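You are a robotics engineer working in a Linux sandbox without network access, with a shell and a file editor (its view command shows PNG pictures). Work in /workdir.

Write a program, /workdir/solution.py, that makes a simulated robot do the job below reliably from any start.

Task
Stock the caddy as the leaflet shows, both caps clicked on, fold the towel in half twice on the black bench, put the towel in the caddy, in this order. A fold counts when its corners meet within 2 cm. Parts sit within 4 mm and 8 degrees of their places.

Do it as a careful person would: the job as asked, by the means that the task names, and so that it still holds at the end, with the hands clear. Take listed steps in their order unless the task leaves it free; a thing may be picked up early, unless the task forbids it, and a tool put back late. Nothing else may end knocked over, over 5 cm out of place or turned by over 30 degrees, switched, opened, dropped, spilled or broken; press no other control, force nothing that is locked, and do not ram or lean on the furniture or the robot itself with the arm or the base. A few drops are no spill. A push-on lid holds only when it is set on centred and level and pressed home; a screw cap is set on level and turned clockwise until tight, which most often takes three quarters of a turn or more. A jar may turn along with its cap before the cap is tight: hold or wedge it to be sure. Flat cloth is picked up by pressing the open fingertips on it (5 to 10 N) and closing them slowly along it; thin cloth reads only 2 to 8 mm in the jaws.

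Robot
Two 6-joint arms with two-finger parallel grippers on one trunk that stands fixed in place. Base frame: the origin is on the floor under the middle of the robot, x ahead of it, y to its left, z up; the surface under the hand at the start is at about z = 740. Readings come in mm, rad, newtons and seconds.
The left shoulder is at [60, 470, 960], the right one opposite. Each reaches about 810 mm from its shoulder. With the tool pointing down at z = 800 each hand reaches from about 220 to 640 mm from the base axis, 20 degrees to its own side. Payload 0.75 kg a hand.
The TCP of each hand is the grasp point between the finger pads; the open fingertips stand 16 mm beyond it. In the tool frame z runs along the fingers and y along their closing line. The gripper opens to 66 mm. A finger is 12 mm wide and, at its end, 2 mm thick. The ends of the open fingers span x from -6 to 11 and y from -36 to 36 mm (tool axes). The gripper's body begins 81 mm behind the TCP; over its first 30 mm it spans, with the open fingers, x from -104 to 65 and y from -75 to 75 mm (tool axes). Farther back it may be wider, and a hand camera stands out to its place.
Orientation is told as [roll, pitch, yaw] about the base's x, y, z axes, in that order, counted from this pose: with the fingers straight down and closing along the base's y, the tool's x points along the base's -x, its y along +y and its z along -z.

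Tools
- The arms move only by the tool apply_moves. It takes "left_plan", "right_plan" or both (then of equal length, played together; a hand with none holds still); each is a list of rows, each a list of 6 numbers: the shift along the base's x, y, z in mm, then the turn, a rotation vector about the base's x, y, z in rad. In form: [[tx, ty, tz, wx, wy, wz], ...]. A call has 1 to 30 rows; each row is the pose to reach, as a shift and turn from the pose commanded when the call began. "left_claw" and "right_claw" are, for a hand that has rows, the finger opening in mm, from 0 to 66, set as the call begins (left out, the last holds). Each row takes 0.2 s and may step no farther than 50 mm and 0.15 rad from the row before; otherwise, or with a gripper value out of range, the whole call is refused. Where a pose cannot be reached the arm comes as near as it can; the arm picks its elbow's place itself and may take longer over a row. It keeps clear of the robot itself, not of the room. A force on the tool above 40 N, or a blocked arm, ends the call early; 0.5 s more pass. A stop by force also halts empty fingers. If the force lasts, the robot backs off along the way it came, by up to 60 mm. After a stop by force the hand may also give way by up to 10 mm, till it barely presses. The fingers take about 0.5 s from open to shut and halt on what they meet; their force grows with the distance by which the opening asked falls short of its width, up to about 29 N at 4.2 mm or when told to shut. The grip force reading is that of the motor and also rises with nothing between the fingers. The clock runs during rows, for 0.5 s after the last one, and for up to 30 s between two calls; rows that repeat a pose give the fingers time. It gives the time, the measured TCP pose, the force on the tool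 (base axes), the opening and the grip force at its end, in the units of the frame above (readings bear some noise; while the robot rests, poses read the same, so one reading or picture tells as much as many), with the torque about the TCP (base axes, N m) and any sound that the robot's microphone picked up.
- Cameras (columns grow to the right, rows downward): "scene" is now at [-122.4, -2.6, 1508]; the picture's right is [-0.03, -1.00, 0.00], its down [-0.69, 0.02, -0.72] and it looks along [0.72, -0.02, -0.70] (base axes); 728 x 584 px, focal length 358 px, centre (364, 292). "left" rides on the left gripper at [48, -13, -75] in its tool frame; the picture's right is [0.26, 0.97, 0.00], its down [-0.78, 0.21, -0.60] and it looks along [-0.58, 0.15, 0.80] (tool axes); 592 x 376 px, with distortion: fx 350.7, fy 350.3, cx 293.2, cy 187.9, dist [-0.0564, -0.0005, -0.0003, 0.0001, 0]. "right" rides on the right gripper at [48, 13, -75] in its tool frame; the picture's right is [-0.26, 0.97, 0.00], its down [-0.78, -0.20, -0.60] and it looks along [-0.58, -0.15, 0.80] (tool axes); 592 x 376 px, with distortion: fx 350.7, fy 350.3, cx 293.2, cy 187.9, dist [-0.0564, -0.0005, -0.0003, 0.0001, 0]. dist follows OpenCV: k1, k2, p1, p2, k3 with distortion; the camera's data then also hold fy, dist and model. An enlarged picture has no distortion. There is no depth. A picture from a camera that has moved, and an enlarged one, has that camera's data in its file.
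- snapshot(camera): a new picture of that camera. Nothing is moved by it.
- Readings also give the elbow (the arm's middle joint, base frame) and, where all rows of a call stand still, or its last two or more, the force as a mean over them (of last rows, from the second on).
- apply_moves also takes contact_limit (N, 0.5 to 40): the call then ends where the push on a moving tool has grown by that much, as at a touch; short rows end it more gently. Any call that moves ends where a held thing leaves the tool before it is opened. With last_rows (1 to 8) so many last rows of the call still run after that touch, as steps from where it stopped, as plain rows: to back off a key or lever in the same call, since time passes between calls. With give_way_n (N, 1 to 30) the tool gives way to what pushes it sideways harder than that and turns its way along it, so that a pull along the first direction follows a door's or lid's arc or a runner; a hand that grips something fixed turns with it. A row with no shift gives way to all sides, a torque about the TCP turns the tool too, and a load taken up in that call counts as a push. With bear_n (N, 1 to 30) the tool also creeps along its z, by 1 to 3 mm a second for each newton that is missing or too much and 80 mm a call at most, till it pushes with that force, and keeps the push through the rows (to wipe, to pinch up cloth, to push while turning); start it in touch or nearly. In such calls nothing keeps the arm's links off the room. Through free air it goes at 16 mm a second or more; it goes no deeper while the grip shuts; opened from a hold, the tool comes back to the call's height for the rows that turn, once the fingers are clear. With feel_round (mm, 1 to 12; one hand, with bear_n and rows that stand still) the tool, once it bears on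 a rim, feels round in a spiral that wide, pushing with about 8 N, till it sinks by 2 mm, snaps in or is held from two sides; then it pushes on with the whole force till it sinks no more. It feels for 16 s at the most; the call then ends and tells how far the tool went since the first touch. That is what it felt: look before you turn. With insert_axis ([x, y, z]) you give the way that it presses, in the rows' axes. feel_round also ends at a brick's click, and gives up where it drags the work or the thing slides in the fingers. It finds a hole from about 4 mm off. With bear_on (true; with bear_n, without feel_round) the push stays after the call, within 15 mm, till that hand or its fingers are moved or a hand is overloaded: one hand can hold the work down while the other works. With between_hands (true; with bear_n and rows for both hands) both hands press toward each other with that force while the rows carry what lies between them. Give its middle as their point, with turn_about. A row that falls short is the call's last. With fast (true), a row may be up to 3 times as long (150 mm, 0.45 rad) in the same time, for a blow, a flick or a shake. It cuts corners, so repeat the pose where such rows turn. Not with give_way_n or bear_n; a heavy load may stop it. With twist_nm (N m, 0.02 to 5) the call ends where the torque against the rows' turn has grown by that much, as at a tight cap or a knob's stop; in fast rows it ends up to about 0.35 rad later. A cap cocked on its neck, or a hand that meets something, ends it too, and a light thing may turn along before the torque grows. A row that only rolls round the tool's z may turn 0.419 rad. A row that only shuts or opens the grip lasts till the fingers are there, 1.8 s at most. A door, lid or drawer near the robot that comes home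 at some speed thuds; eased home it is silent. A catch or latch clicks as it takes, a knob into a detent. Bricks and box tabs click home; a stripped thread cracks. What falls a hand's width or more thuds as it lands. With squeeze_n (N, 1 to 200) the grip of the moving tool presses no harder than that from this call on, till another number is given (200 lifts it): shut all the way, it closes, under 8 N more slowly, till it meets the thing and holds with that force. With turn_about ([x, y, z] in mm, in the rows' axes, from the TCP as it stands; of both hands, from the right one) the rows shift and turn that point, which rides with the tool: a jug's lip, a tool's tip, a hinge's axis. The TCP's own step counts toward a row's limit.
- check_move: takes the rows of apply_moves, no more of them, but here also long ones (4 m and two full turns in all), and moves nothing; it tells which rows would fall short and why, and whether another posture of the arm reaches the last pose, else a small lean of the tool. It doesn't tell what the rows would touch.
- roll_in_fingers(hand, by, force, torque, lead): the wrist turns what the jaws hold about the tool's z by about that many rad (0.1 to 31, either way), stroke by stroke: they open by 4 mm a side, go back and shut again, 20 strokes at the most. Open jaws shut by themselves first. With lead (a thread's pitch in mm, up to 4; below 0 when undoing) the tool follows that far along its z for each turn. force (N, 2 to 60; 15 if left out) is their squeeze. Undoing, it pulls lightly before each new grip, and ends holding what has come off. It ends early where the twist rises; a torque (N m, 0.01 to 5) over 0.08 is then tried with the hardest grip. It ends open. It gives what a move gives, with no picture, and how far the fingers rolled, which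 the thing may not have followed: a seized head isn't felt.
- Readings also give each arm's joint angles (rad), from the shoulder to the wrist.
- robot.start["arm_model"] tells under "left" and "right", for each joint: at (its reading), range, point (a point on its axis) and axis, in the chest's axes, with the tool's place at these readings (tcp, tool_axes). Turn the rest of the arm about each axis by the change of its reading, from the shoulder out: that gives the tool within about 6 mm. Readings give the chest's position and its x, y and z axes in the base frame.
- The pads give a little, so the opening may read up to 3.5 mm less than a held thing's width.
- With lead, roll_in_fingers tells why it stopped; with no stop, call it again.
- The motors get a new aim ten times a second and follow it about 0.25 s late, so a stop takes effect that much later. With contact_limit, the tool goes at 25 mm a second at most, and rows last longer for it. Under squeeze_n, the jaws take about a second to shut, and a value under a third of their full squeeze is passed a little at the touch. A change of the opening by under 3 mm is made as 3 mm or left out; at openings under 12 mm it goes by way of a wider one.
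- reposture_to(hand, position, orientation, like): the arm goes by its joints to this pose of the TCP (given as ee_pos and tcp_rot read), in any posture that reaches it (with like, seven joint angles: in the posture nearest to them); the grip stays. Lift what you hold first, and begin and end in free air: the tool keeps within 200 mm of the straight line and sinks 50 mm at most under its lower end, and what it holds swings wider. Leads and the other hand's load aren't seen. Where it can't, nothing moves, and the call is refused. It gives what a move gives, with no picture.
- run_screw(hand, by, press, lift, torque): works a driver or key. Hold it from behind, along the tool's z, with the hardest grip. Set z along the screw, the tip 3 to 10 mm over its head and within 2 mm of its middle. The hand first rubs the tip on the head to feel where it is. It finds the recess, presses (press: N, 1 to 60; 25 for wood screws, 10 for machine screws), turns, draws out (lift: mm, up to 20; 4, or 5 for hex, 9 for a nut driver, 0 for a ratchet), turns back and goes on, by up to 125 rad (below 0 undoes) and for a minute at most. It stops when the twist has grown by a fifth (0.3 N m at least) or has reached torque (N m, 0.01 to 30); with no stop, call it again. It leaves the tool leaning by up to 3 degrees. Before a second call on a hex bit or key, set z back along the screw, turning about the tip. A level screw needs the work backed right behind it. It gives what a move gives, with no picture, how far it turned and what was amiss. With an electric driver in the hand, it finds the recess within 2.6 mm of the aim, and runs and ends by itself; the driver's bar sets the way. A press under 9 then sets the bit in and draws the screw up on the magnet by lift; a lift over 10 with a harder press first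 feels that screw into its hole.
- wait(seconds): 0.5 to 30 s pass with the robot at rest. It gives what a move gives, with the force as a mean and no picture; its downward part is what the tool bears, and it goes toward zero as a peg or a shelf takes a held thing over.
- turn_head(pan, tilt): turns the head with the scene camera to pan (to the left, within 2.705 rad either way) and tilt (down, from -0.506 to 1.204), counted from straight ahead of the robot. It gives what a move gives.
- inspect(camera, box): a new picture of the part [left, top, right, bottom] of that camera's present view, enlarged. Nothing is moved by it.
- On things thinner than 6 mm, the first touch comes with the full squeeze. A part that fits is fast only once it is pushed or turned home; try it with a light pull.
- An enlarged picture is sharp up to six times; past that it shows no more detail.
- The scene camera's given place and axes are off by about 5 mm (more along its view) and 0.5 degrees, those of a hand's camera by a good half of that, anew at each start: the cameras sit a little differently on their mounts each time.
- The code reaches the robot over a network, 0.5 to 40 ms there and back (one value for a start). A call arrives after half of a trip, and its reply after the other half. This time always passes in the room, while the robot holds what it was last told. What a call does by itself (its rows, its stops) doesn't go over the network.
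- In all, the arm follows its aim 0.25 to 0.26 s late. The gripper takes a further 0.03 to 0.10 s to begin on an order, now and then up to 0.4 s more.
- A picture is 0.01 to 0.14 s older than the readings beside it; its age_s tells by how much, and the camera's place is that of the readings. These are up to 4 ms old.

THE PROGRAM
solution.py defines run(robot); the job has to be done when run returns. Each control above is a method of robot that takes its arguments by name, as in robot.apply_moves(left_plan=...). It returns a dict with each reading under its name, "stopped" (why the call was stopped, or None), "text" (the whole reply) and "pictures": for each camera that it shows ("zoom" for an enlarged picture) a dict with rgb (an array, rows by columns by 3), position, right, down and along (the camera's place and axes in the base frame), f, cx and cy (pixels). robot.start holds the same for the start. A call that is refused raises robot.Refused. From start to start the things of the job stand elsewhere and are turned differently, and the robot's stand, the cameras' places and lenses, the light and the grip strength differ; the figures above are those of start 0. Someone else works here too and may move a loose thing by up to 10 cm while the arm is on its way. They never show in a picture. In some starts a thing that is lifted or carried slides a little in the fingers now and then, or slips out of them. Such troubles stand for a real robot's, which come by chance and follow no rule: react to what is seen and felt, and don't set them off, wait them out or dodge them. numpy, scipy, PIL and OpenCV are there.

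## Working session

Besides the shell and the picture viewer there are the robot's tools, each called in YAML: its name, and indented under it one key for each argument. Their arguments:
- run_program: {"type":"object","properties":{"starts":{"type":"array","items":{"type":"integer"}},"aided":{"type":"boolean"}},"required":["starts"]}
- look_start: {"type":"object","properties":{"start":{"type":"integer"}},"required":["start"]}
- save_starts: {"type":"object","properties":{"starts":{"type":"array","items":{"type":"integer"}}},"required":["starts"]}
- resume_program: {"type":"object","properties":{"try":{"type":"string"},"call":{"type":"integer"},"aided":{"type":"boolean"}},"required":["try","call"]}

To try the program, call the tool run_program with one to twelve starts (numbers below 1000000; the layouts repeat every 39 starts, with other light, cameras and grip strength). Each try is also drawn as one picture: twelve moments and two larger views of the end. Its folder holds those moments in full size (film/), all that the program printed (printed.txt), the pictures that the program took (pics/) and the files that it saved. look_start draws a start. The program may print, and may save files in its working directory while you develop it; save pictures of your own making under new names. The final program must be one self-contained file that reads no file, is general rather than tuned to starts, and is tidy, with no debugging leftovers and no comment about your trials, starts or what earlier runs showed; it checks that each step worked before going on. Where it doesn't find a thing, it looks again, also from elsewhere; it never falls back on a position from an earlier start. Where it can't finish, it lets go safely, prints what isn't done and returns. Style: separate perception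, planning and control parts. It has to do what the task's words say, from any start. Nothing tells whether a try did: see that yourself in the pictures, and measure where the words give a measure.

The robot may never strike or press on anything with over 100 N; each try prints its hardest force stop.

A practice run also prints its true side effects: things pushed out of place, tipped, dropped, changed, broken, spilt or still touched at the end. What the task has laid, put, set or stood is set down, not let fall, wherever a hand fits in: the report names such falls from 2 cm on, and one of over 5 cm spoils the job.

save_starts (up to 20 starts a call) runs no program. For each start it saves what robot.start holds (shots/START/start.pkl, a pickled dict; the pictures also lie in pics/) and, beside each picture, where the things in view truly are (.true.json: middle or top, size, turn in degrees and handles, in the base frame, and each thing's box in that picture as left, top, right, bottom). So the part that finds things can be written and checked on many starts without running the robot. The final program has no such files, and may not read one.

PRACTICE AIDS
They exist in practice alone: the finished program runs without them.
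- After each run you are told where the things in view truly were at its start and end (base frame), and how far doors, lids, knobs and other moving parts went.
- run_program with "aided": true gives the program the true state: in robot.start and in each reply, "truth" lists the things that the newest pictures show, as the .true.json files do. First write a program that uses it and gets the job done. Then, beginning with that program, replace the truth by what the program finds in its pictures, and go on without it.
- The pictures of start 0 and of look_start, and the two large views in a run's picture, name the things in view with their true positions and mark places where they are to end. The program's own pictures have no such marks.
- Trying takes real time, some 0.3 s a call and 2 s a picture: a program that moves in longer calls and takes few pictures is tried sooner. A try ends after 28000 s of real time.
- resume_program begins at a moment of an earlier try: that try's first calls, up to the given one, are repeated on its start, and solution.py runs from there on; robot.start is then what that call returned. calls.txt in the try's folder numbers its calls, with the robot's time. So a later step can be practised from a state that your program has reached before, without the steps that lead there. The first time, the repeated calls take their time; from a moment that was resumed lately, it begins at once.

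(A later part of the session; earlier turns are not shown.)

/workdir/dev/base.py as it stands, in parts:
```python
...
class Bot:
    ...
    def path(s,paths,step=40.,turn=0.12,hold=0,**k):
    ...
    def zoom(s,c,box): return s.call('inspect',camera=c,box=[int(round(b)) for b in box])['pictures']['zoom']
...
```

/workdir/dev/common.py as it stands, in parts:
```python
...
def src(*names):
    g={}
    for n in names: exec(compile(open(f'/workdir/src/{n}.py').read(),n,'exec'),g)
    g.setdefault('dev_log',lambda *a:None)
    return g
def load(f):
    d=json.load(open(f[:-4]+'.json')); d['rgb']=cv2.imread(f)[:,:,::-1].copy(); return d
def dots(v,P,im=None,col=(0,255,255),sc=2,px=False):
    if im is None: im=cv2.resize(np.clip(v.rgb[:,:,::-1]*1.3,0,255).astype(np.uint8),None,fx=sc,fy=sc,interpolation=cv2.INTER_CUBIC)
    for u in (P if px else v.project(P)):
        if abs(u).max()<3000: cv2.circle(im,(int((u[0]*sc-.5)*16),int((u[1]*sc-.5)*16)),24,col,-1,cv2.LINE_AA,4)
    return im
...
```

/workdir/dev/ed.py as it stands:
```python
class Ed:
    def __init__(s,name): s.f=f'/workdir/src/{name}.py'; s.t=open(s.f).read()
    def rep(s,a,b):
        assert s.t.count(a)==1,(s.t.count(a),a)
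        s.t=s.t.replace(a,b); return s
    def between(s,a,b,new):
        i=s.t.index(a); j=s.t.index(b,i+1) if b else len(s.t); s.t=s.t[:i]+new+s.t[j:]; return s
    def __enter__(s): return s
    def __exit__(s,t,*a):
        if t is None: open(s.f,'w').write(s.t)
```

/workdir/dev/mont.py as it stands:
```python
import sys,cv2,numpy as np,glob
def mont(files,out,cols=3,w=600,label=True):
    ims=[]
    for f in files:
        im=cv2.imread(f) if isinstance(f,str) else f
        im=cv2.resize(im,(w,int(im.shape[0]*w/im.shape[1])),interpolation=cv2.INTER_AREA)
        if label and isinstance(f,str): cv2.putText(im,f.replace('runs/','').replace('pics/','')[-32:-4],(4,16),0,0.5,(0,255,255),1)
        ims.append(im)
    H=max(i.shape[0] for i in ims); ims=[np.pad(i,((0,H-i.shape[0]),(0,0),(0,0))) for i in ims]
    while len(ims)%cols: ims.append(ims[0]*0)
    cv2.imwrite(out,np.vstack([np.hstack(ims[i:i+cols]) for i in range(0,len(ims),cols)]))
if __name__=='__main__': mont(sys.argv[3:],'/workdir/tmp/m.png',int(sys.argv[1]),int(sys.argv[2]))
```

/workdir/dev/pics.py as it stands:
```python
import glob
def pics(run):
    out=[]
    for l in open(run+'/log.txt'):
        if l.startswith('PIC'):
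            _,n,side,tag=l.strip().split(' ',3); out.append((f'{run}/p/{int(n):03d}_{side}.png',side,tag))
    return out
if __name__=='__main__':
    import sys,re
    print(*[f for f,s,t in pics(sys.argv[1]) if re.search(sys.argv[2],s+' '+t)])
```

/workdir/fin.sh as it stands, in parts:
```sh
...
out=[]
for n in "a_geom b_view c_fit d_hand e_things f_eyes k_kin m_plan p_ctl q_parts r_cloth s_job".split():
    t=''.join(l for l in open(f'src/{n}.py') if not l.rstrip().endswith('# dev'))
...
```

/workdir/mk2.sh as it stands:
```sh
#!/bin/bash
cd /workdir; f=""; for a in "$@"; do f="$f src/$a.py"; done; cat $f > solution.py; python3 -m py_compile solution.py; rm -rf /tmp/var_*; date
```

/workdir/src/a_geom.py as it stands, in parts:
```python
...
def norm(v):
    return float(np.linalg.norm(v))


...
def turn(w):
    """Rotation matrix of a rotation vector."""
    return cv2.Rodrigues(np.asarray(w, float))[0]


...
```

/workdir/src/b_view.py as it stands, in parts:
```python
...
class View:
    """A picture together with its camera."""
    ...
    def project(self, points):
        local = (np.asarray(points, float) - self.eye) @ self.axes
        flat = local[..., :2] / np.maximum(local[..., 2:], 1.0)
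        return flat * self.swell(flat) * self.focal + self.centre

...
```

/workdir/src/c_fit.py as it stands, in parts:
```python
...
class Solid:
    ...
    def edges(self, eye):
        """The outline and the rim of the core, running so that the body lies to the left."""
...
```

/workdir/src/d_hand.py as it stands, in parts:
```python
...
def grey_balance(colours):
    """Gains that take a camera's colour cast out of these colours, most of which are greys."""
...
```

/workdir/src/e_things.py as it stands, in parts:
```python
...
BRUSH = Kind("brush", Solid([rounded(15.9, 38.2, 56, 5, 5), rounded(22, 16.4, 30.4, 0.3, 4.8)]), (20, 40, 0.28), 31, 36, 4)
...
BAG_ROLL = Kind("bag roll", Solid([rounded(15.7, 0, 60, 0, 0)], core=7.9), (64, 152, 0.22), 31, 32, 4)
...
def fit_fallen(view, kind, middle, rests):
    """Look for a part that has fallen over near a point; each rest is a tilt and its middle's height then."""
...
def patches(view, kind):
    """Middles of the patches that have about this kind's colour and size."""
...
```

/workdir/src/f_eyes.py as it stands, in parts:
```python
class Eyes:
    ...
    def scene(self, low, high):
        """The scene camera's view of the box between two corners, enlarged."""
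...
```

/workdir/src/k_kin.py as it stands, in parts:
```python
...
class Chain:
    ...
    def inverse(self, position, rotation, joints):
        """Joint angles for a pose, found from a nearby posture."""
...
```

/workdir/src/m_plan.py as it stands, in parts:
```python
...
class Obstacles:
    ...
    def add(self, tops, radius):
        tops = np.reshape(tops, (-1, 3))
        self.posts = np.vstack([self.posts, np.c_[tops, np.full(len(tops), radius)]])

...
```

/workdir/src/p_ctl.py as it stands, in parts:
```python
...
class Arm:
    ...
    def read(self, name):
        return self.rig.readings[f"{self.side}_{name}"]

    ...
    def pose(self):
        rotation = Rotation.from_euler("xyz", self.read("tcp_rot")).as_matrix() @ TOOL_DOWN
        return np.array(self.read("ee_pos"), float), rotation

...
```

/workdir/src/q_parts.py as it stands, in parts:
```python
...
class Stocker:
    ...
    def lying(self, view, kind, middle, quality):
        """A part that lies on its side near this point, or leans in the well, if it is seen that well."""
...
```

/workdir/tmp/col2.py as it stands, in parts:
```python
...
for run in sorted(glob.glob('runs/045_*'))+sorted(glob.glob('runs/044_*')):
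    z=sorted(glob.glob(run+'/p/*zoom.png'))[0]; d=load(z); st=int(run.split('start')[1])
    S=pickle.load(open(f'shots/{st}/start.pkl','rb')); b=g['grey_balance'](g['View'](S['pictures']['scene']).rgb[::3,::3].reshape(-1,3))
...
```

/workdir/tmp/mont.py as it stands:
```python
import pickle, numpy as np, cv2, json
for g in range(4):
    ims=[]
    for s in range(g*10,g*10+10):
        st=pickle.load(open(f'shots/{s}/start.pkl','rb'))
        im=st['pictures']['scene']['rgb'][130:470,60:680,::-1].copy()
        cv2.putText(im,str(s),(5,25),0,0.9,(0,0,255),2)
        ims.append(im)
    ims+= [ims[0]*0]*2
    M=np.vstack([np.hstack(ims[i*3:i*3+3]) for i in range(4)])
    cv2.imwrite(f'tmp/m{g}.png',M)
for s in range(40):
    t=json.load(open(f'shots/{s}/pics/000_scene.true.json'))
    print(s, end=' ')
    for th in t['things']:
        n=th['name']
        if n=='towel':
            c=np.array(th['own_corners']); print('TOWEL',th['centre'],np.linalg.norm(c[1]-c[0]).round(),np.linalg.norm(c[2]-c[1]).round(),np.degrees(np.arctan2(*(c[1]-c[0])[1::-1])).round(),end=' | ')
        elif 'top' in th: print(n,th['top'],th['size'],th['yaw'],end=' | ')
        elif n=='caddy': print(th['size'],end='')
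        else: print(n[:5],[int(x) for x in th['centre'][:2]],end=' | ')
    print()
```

```bash
cd /workdir && for s in 18 23 37; do grep -h "^fallen\|^scene bag\|^scene brush" runs/069_start$s/log.txt | cut -c1-170 | awk '!a[substr($0,1,24)]++' | head -8; echo; done; grep -h "^fallen" runs/069_start{1,27,6}/log.txt | cut -c1-170; grep -h "^survey" runs/069_start18/log.txt | sed -n 3p | cut -c1-300
```

```text
scene bag roll [318.8, 213.4, 740.0] d [-0.62, -0.61, 0.01] q 0.98 1.0 96 tilt 0.6 ERR [0.83, -2.57, 0.0] 0
scene bag roll [459.4, 214.6, 740.0] d [-0.43, -1.64, -0.0] q 0.27 0.21 96 tilt 0.3 ERR [-10.57, 4.56, 14.01] 90
fallen bag roll [472.9, 208.0, 755.9] axis [0.95, -0.32, 0.04] q 0.58 1.0 96 true [470.0, 210.0, 756.0] 90
fallen bag roll [472.8, 208.0, 755.9] axis [0.95, -0.31, -0.0] q 0.57 1.0 96 true [470.0, 210.0, 756.0] 90
scene brush [349.2, 469.6, 740.0] d [-0.49, -0.22, 0.01] q 0.87 0.97 83 tilt 0.2 ERR [0.2, -0.44, 0.01] 0
scene brush [350.6, 87.4, 746.0] d [-0.5, 3.96, 0.0] q 0.42 0.37 80 tilt 0.6 ERR [-5.4, -0.58, 10.01] 100
fallen brush [356.6, 85.0, 766.0] axis [0.89, 0.4, -0.2] q 0.75 0.68 84 true [356.0, 88.0, 764.0] 100
scene bag roll [459.6, 214.3, 740.0] d [0.37, -0.68, 0.0] q 0.26 0.19 96 tilt 0.3 ERR [-10.4, 4.27, 14.0] 90

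scene bag roll [446.8, 434.2, 740.0] d [-0.58, -0.77, 0.01] q 0.99 1.0 96 tilt 0.5 ERR [6.8, -3.8, 0.01] 0
scene bag roll [559.4, -12.9, 740.0] d [0.47, 1.47, -0.0] q 0.21 0.22 96 tilt 0.4 ERR [-0.59, 3.07, 9.0] 90
fallen bag roll [566.9, -26.0, 755.7] axis [0.79, -0.61, -0.02] q 0.52 0.63 96 true [560.0, -16.0, 761.0] 90
fallen bag roll [567.3, -25.8, 755.7] axis [-0.79, 0.61, 0.01] q 0.54 0.63 96 true [560.0, -16.0, 761.0] 90
scene bag roll [559.8, -13.4, 740.0] d [1.38, -0.03, 0.0] q 0.25 0.2 96 tilt 0.5 ERR [-0.16, 2.61, 9.0] 90
fallen bag roll [567.2, -25.9, 755.7] axis [0.79, -0.61, -0.01] q 0.57 0.63 96 true [560.0, -16.0, 761.0] 90
scene bag roll [559.7, -13.3, 740.0] d [0.66, -0.46, 0.0] q 0.2 0.2 96 tilt 0.3 ERR [-0.29, 2.67, 9.01] 90
fallen bag roll [567.4, -25.7, 755.7] axis [-0.8, 0.61, 0.01] q 0.54 0.65 96 true [560.0, -16.0, 761.0] 90

scene bag roll [485.6, 469.2, 740.0] d [-1.46, -0.81, -0.0] q 0.71 0.99 96 tilt 0.3 ERR [-15.39, -17.8, -0.01] 0
fallen bag roll [499.5, 479.8, 755.7] axis [0.79, 0.62, 0.03] q 0.51 0.66 96 true [501.0, 487.0, 770.0] 0
fallen bag roll [400.3, 342.0, 755.7] axis [0.96, -0.29, -0.01] q 0.47 0.62 96 true [411.0, 359.0, 756.0] 90
fallen bag roll [400.4, 342.4, 755.7] axis [0.96, -0.27, -0.0] q 0.45 0.63 96 true [411.0, 359.0, 756.0] 90
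scene bag roll [386.5, 353.5, 740.0] d [4.46, 5.2, 0.0] q 0.21 0.13 96 tilt 0.2 ERR [-24.5, -5.5, 14.0] 90
fallen bag roll [400.6, 342.6, 755.7] axis [0.96, -0.28, 0.01] q 0.46 0.63 96 true [411.0, 359.0, 756.0] 90
fallen bag roll [400.5, 342.6, 755.7] axis [0.96, -0.27, -0.0] q 0.48 0.64 96 true [411.0, 359.0, 756.0] 90
scene brush [347.3, 406.2, 740.0] d [-0.43, -0.48, -0.0] q 0.61 0.97 83 tilt 0.2 ERR [-10.68, -16.76, -0.01] 0

fallen bag roll [373.0, 271.6, 755.7] axis [0.96, -0.28, 0.02] q 0.78 0.93 96 true [375.0, 275.0, 755.0] 90
fallen brush [402.3, 287.6, 762.0] axis [-0.97, -0.23, -0.01] q 0.9 0.97 89 true [405.0, 291.0, 761.0] 93
fallen bag roll [452.5, -96.9, 761.6] axis [0.41, -0.91, -0.03] q 0.88 1.0 96 true [458.0, -94.0, 760.0] 90
fallen brush [525.5, -39.7, 762.1] axis [-0.94, 0.34, -0.03] q 0.93 0.97 89 true [528.0, -35.0, 765.0] 93
fallen bag roll [473.7, 113.8, 761.7] axis [0.79, -0.62, -0.01] q 0.48 0.67 96 true [472.0, 122.0, 760.0] 90
fallen bag roll [475.6, 115.7, 761.6] axis [-0.84, 0.54, -0.0] q 0.97 1.0 96 true [472.0, 122.0, 760.0] 90
fallen brush [403.3, 270.0, 761.9] axis [-0.84, -0.53, -0.03] q 0.91 0.99 89 true [400.0, 277.0, 761.0] 93
fallen bag roll [423.1, -111.3, 761.6] axis [0.58, -0.81, 0.03] q 0.89 1.0 96 true [419.0, -105.0, 760.0] 90
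fallen brush [468.4, 141.3, 760.1] axis [-0.88, -0.43, -0.19] q 0.95 0.97 94 true [461.0, 147.0, 764.0] 101
fallen bag roll [590.5, 166.5, 755.7] axis [0.22, -0.98, 0.03] q 0.94 0.66 96 true [589.0, 167.0, 761.0] 90
fallen brush [447.8, 444.6, 762.0] axis [0.78, 0.63, -0.01] q 0.47 0.34 85 true [161.0, -150.0, 67.0] 93
fallen brush [447.6, 444.1, 762.0] axis [0.77, 0.63, 0.0] q 0.55 0.34 85 true [161.0, -150.0, 67.0] 93
fallen brush [279.0, 203.6, 760.0] axis [0.92, 0.31, -0.22] q 0.27 0.21 85 true [161.0, -150.0, 67.0] 93
fallen brush [225.7, -301.5, 762.0] axis [1.0, -0.01, -0.01] q 0.33 0.14 97 true [161.0, -150.0, 67.0] 93
fallen brush [279.4, 202.2, 760.0] axis [0.92, 0.32, -0.23] q 0.25 0.21 84 true [161.0, -150.0, 67.0] 93
fallen brush [231.0, -144.3, 760.0] axis [0.92, -0.33, -0.23] q 0.11 0.3 88 true [161.0, -150.0, 67.0] 93
fallen brush [279.4, 202.5, 760.0] axis [0.91, 0.34, -0.23] q 0.27 0.21 84 true [161.0, -150.0, 67.0] 93
fallen bag roll [604.5, 141.1, 761.6] axis [-0.8, 0.6, 0.02] q 0.82 1.0 96 true [609.0, 142.0, 760.0] 90
fallen brush [279.3, 202.4, 760.0] axis [0.92, 0.31, -0.24] q 0.2 0.22 84 true [161.0, -150.0, 67.0] 93
fallen brush [276.2, 206.3, 762.0] axis [1.0, 0.01, 0.0] q 0.26 0.22 94 true [161.0, -150.0, 67.0] 93
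fallen brush [447.7, 444.1, 762.0] axis [0.77, 0.63, -0.01] q 0.48 0.35 85 true [161.0, -150.0, 67.0] 93
fallen brush [447.7, 444.2, 762.0] axis [0.77, 0.63, 0.0] q 0.47 0.34 85 true [161.0, -150.0, 67.0] 93
fallen brush [279.8, 201.8, 760.0] axis [0.91, 0.34, -0.22] q 0.27 0.22 84 true [161.0, -150.0, 67.0] 93
fallen brush [228.5, -141.0, 760.0] axis [-0.16, -0.96, -0.22] q 0.16 0.17 107 true [161.0, -150.0, 67.0] 93
fallen brush [225.5, -301.6, 762.0] axis [1.0, -0.0, 0.0] q 0.29 0.15 98 true [161.0, -150.0, 67.0] 93
fallen brush [279.4, 201.9, 760.0] axis [0.91, 0.34, -0.23] q 0.25 0.21 84 true [161.0, -150.0, 67.0] 93
fallen brush [221.9, -141.4, 760.0] axis [0.17, -0.96, -0.23] q 0.2 0.22 95 true [161.0, -150.0, 67.0] 93
survey cap [322.2, 312.4, 740.0] 0.78 cap [570.5, 188.5, 740.0] 0.69 bag roll [459.9, 216.2, 740.0] 0.2 red tape [597.3, 268.3, 740.0] 0.82 brush [349.7, 469.8, 740.0] 0.93 blue tape [245.3, 225.3, 740.0] 0.77
```

```bash
cd /workdir && cat > dev/ff.py <<'E'
from common import *
g=src('a_geom','b_view','c_fit','d_hand','e_things'); globals().update({k:v for k,v in g.items() if not k.startswith('__')})
KN={'bag':BAG_ROLL,'brush':BRUSH}
cases=[]
for f in sorted(glob.glob(f'/workdir/runs/{sys.argv[1]}_*/log.txt')):
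    L=open(f).read().split('\n'); seen=set(); run=f[:-8]
    zs=sorted(glob.glob(run+'/p/*zoom.png'))
    bal=grey_balance(View(load(sorted(glob.glob(run+'/p/*scene.png'))[0])).rgb[::3,::3].reshape(-1,3))
    for z in zs:
        d=json.load(open(z[:-4]+'.json'))
        if d['f']<1500: continue
        for t in d['truth']:
            k=[k for k in KN if k in t['name']]
            if k and 45<t.get('tilt',0)<135 and t['centre'][2]>740:
                key=(k[0],tuple(np.round(np.array(t['centre'])/20)))
                v=View(load(z),bal); u=v.project(np.array(t['centre']))
                if key not in seen and abs(u-v.size/2).max()<130: seen.add(key); cases.append((z,v,KN[k[0]],t))
ims=[]
for z,v,kind,t in cases:
    c=np.array(t['centre']); mid=min(patches(v,kind),key=lambda m:norm(m-c),default=c); level=c[2]-(15.7 if kind is BAG_ROLL else 21)
    rests=[(np.pi/2,level+kind.solid.radius)]+[(1.8,level+20)]*(kind is BRUSH)
    t0=time.time(); s=fit_fallen(v,kind,mid,rests)
    print(z[14:],kind.name,t['tilt'],s.pose(kind.solid.middle)-c,s.pose.axes[:,2],round(s.share,2),round(s.contrast,2),round(time.time()-t0,1))
    im=dots(v,s.pose(kind.solid.edges(s.pose.inverse()(v.eye))[:,:3]),sc=1); u=v.project(c).astype(int); im=np.pad(im,((200,200),(200,200),(0,0)))[u[1]+50:u[1]+350,u[0]+50:u[0]+350]
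    if s.share<0.85: ims.append(im)
if ims: mont(ims,'/workdir/tmp/m.png',4,380)
E
cd dev && python3 ff.py 069
```

```text
069_start1/p/035_zoom.png bag roll 90 [-1.54 -3.16  0.01] [ 0.96 -0.28  0.02] 0.78 0.93 0.2
069_start1/p/076_zoom.png brush 93 [-2.73 -3.36  0.99] [-0.97 -0.23 -0.01] 0.9 0.97 0.3
069_start1/p/119_zoom.png bag roll 90 [-4.21 -3.13 -0.09] [-0.4   0.91  0.03] 0.93 1.0 0.2
069_start1/p/161_zoom.png brush 93 [-5.85 -4.59  0.89] [-0.94  0.34 -0.03] 0.91 0.98 0.3
069_start18/p/035_zoom.png bag roll 90 [ 2.67 -2.09  0.17] [-0.95  0.32 -0.04] 0.59 1.0 0.2
069_start18/p/134_zoom.png brush 100 [ 2.98 -2.44 -0.97] [ 0.89  0.4  -0.21] 0.77 0.69 0.3
069_start18/p/280_zoom.png brush 100 [ 2.17 -3.68 -0.82] [-0.81 -0.55 -0.2 ] 0.71 0.91 0.3
069_start23/p/034_zoom.png bag roll 90 [ 2.43 -9.89 -0.02] [ 0.79 -0.61 -0.  ] 0.5 0.64 0.2
069_start27/p/035_zoom.png bag roll 90 [ 5.03 -6.01 -0.15] [ 0.83 -0.55  0.02] 0.93 1.0 0.2
069_start27/p/076_zoom.png brush 93 [ 3.33 -6.95  0.91] [-0.84 -0.54 -0.03] 0.91 0.99 0.3
069_start27/p/120_zoom.png bag roll 90 [ 4.11 -7.09 -0.01] [-0.54  0.84 -0.  ] 0.58 0.78 0.2
069_start27/p/164_zoom.png brush 101 [ 5.03 -6.29 -0.98] [-0.88 -0.43 -0.2 ] 0.95 0.97 0.3
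069_start37/p/036_zoom.png bag roll 90 [-10.76 -16.77  -0.02] [ 0.96 -0.28 -0.  ] 0.44 0.63 0.2
069_start37/p/130_zoom.png brush 104 [ -6.67 -10.69  -1.08] [ 0.54  0.81 -0.23] 0.66 0.72 0.3
069_start37/p/163_zoom.png bag roll 90 [-10.81 -16.9   -0.02] [ 0.96 -0.27  0.  ] 0.48 0.64 0.2
069_start37/p/284_zoom.png brush 101 [-8.56 -3.59 -1.15] [-0.97 -0.02 -0.25] 0.6 0.96 0.3
069_start6/p/034_zoom.png bag roll 90 [-3.36 -1.49 -0.14] [-0.22  0.98 -0.03] 0.86 0.98 0.2
069_start6/p/170_zoom.png bag roll 90 [-2.93 -0.6  -0.11] [ 0.8  -0.61 -0.01] 0.83 1.0 0.2
```

View /workdir/tmp/m.png

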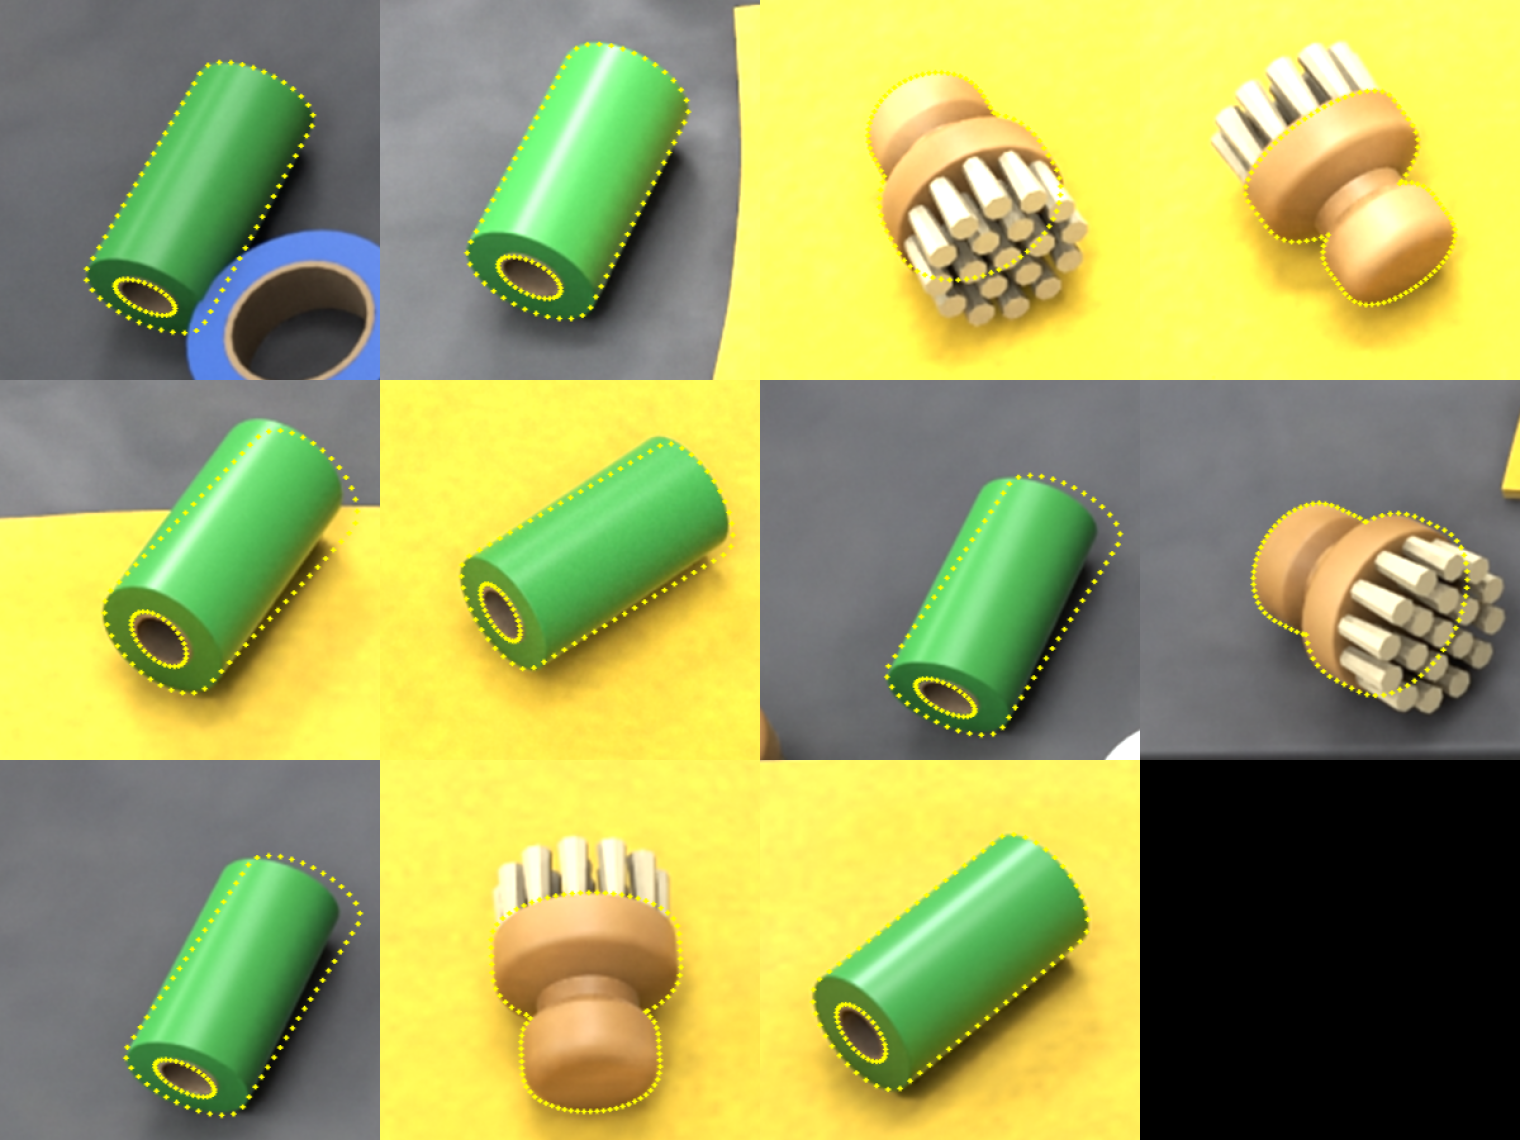

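```bash
cd /workdir && python3 - <<'E'
import sys; sys.path.insert(0,'/workdir/dev')
from ed import Ed
with Ed('e_things') as e:
    e.rep('np.radians(np.arange(0, 360, 20)):\n            axes = turn(tilt','np.radians(np.arange(0, 360, 8)):\n            axes = turn(tilt')
    e.rep('(21, 21, 0), 3.0, likeness))','(20, 20, 0), 2.0, likeness))')
    e.rep('(4, 4, 0), (0.03, 6, 0.5)) for pose, _ in tried[:5])','(2, 2, 0), (0.03, 6, 0.5)) for pose, _ in tried[:8])')
with Ed('q_parts') as e:
    e.rep('return part if part.sure and part.quality > quality else None','return part if part.contrast > 0.6 and part.quality > quality else None')
    e.rep('self.lying(view, kind, middle, 0.45)','self.lying(view, kind, middle, 0.38)')
    e.rep('rough.pose(kind.solid.middle), part.quality + 0.15) or part','rough.pose(kind.solid.middle), max(part.quality + 0.15, 0.38)) or part')
E
cd dev && python3 ff.py 069; cd ..; grep -h -A12 "stand at" runs/069_start18/log.txt | cut -c1-210 | sed -n 14,24p;  grep -h "drop from\|let go" runs/069_start*/log.txt | cut -c1-150
```

```text
069_start1/p/035_zoom.png bag roll 90 [-1.52 -3.13  0.06] [ 0.97 -0.26 -0.01] 0.82 0.92 0.5
069_start1/p/076_zoom.png brush 93 [-2.54 -3.43  0.99] [-0.98 -0.22 -0.03] 0.97 0.98 0.9
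069_start1/p/119_zoom.png bag roll 90 [-4.17 -3.24 -0.12] [ 0.4  -0.92 -0.02] 0.97 1.0 0.5
069_start1/p/161_zoom.png brush 93 [-5.86 -4.59  0.9 ] [-0.94  0.34 -0.03] 0.91 0.98 0.8
069_start18/p/035_zoom.png bag roll 90 [ 2.63 -1.61  0.14] [-0.96  0.28  0.01] 0.66 0.99 0.5
069_start18/p/134_zoom.png brush 100 [ 2.66 -2.62 -0.96] [ 0.89  0.41 -0.19] 0.82 0.68 0.9
069_start18/p/280_zoom.png brush 100 [ 2.31 -3.66 -0.83] [-0.83 -0.53 -0.16] 0.79 0.95 0.9
069_start23/p/034_zoom.png bag roll 90 [ 4.72 -7.82  0.13] [ 0.85 -0.52  0.01] 0.88 1.0 0.5
069_start27/p/035_zoom.png bag roll 90 [ 4.92 -5.97 -0.06] [ 0.85 -0.53 -0.01] 1.0 1.0 0.5
069_start27/p/076_zoom.png brush 93 [ 3.43 -6.99  0.9 ] [-0.85 -0.53 -0.04] 0.94 0.99 0.9
069_start27/p/120_zoom.png bag roll 90 [ 5.34 -6.43  0.  ] [ 0.6  -0.8  -0.01] 0.99 1.0 0.5
069_start27/p/164_zoom.png brush 101 [ 5.02 -6.24 -0.97] [-0.88 -0.43 -0.2 ] 0.97 0.99 0.9
069_start37/p/036_zoom.png bag roll 90 [ -9.94 -14.    -0.04] [-0.99  0.15  0.01] 0.83 0.99 0.5
069_start37/p/130_zoom.png brush 104 [ -6.78 -10.44  -1.11] [ 0.56  0.8  -0.24] 0.72 0.75 0.8
069_start37/p/163_zoom.png bag roll 90 [-10.11 -14.4   -0.05] [-0.99  0.15  0.02] 0.83 0.99 0.5
069_start37/p/284_zoom.png brush 101 [-8.67 -3.21 -1.18] [-0.97 -0.04 -0.25] 0.61 0.94 0.8
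069_start6/p/034_zoom.png bag roll 90 [-3.43 -0.9  -0.17] [ 0.25 -0.97 -0.  ] 0.93 0.99 0.5
069_start6/p/170_zoom.png bag roll 90 [-3.03 -0.52 -0.06] [ 0.8  -0.6  -0.02] 0.85 1.0 0.5
--
stand at [381.4, -177.3, 746.0] [0.39, -0.68, -0.62]
 # 293 392.7 apply R [352.4, 80.6, 791.2] F [3.9, 9.1, -6.8] op 30.0  
carry at 75.2
 # 294 395.4 apply R [363.4, -15.4, 829.8] F [-0.5, -2.0, 0.1] op 0.0  ['stopped in row 9 (right hand): the held thing left the tool; the commanded pose is now the measured one']
RES FAIL 294 a move was cut short (stopped in row 9 (right hand
 # 295 399.7 apply R [344.1, -473.5, 1042.0] F [-5.6, 1.8, -3.1] op 0.0  
 # 296 400.5 repos R [343.3, -480.3, 1033.8] F [0.3, 2.0, 4.0] op 0.0 {'hand': 'right'} 
scene caddy [364.8, -382.9, 740.1] yaw -0.1 tilt 0.8 q 0.88 1.0 538 true [360.0, -375.0, 744.0] -90.0
survey cap [322.2, 312.4, 740.0] 0.78 cap [570.5, 188.5, 740.0] 0.68 bag roll [459.0, 215.1, 740.0] 0.19 red tape [597.3, 268.3, 740.0] 0.83 brush [355.4, 11.6, 746.0] 0.89 blue tape [245.3, 225.4, 740.0] 0.79
RES bru 356 16 773 0
drop from bag roll [[308.0, -159.0, 748.0], 178] over 0.9 []
let go bag roll [307.9, -156.6, 748.8] d [0.34, -0.57, -3.16] q 0.85 0.55 78 tilt 1.9 ERR [-1.1, 0.44, 3.75] 180
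drop from brush [[319.0, -25.0, 745.0], 2] over 0.7 [2.74]
let go brush [322.0, -25.9, 748.3] d [0.21, 0.64, 0.33] q 1.0 1.0 72 tilt 1.9 ERR [2.05, -2.87, 3.33] 0
drop from bag roll [[393.0, 12.0, 759.0], 3] over 2.2 [2.74, 6.86]
let go bag roll [387.4, 9.2, 743.0] d [-0.24, -0.09, -14.82] q 0.95 0.83 96 tilt 2.4 ERR [-4.58, -3.85, -1.98] 0
drop from brush [[332.0, 73.0, 754.0], 3] over 1.2 [2.74, 6.86, -5.87]
let go brush [335.2, 71.1, 747.0] d [0.11, 0.85, -9.91] q 0.92 0.97 76 tilt 0.7 ERR [2.22, -2.95, 1.95] 0
drop from brush [[299.0, -164.0, 754.0], 5] over 0.8 []
let go brush [297.9, -164.9, 739.5] d [0.07, -0.06, -9.0] q 0.75 0.71 102 tilt 3.7 ERR [-1.1, 3.07, -5.51] 0
drop from bag roll [[373.0, -24.0, 750.0], 2] over 1.3 []
let go bag roll [376.1, -21.2, 750.4] d [0.6, -0.07, -4.49] q 0.97 0.88 96 tilt 2.1 ERR [2.05, 1.78, 5.37] 0
drop from brush [[384.0, 62.0, 749.0], 4] over 1.8 [1.82]
let go brush [389.0, 63.8, 749.8] d [1.3, 0.52, -4.52] q 0.97 1.0 68 tilt 1.9 ERR [2.03, 0.83, 4.8] 0
drop from bag roll [[370.0, -26.0, 752.0], 4] over 0.0 [1.82, 2.7]
let go bag roll [373.4, -18.1, 744.6] d [0.33, 0.93, -7.23] q 0.96 0.83 96 tilt 1.6 ERR [0.45, 6.87, -0.35] 0
drop from brush [[399.0, 49.0, 753.0], 3] over 1.8 [1.82, 2.7, -1.37]
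let go brush [401.0, 51.5, 750.2] d [-0.76, 0.37, -7.56] q 1.0 1.0 71 tilt 2.5 ERR [1.96, 1.52, 5.16] 0
drop from brush [[439.0, -115.0, 748.0], 5] over 2.6 []
let go brush [437.5, -117.0, 748.7] d [2.25, -1.15, -2.66] q 0.8 0.6 119 tilt 3.0 ERR [-4.48, -3.98, 3.71] 0
drop from bag roll [[457.0, 68.0, 749.0], 1] over 0.7 []
let go bag roll [459.4, 65.9, 750.3] d [-0.21, 0.51, -4.03] q 0.95 0.75 91 tilt 1.3 ERR [1.43, -3.07, 5.32] 0
drop from bag roll [[460.0, 70.0, 750.0], 4] over 0.0 [1.63]
let go bag roll [458.9, 65.8, 749.6] d [-3.01, -1.06, -3.91] q 0.86 0.93 95 tilt 0.0 ERR [0.92, -3.21, 4.65] 0
```

```bash
cd /workdir; ls runs | tail -3; wc -l src/*.py; cat fin.sh mk3.sh; cat dev/r2.sh
```

```text
069_start27
069_start37
069_start6
    73 src/a_geom.py
    60 src/b_view.py
   194 src/c_fit.py
    44 src/d_hand.py
    90 src/dev.py
   311 src/e_things.py
    72 src/f_eyes.py
    83 src/k_kin.py
   191 src/m_plan.py
    93 src/old_e_things.py
   168 src/old_p_ctl.py
   277 src/old_r_cloth_P.py
   189 src/p_ctl.py
   588 src/q_parts.py
   287 src/r_cloth.py
    73 src/s_job.py
     7 src/x_a.py
    31 src/x_b.py
    73 src/x_c.py
    74 src/x_d.py
    21 src/x_dir.py
    48 src/x_e.py
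    29 src/x_f1.py
    44 src/x_fold1.py
    15 src/x_g.py
     6 src/x_j.py
    25 src/x_k.py
    57 src/x_lib.py
    78 src/x_mid.py
    21 src/x_p.py
    35 src/x_pinch.py
    49 src/x_pk.py
    16 src/x_s.py
    31 src/x_scoop.py
    34 src/x_t.py
     7 src/x_u.py
     2 src/x_v.py
     5 src/x_w.py
  3501 total
#!/bin/bash
# clean build: no dev module, no dev lines
cd /workdir; python3 - <<'P'
import re
out=[]
for n in "a_geom b_view c_fit d_hand e_things f_eyes k_kin m_plan p_ctl q_parts r_cloth s_job".split():
    t=''.join(l for l in open(f'src/{n}.py') if not l.rstrip().endswith('# dev'))
    out.append(t.strip('\n'))
t='\n\n\n'.join(out)+'\n'
t=re.sub(r'\n{4,}','\n\n\n',t)
assert 'dev_' not in t and 'P[' not in t, [l for l in t.split('\n') if 'dev_' in l or 'P[' in l]
open('solution.py','w').write(t)
P
python3 -m py_compile solution.py; python3 -m pyflakes solution.py 2>/dev/null | head; wc -l solution.py; date
#!/bin/bash
cd /workdir; ./mk2.sh a_geom b_view c_fit d_hand e_things f_eyes dev k_kin m_plan p_ctl q_parts "$@"; python3 -m pyflakes solution.py 2>/dev/null | head
#!/bin/bash
cd /workdir; for r in runs/$1_*; do echo -n "$(basename $r | sed 's/.*start//'): "; grep -h "^RES" $r/log.txt | grep -v "stocked\|undone 0\|RES is\|^RES $\|RES sh\|RES op\|RES W" | sed 's/RES //; s/ sl .*//' | tr '\n' '|' | sed 's/\.0\b//g; s/, /,/g; s/a move was cut short (stopped in row//g'; echo; done
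```

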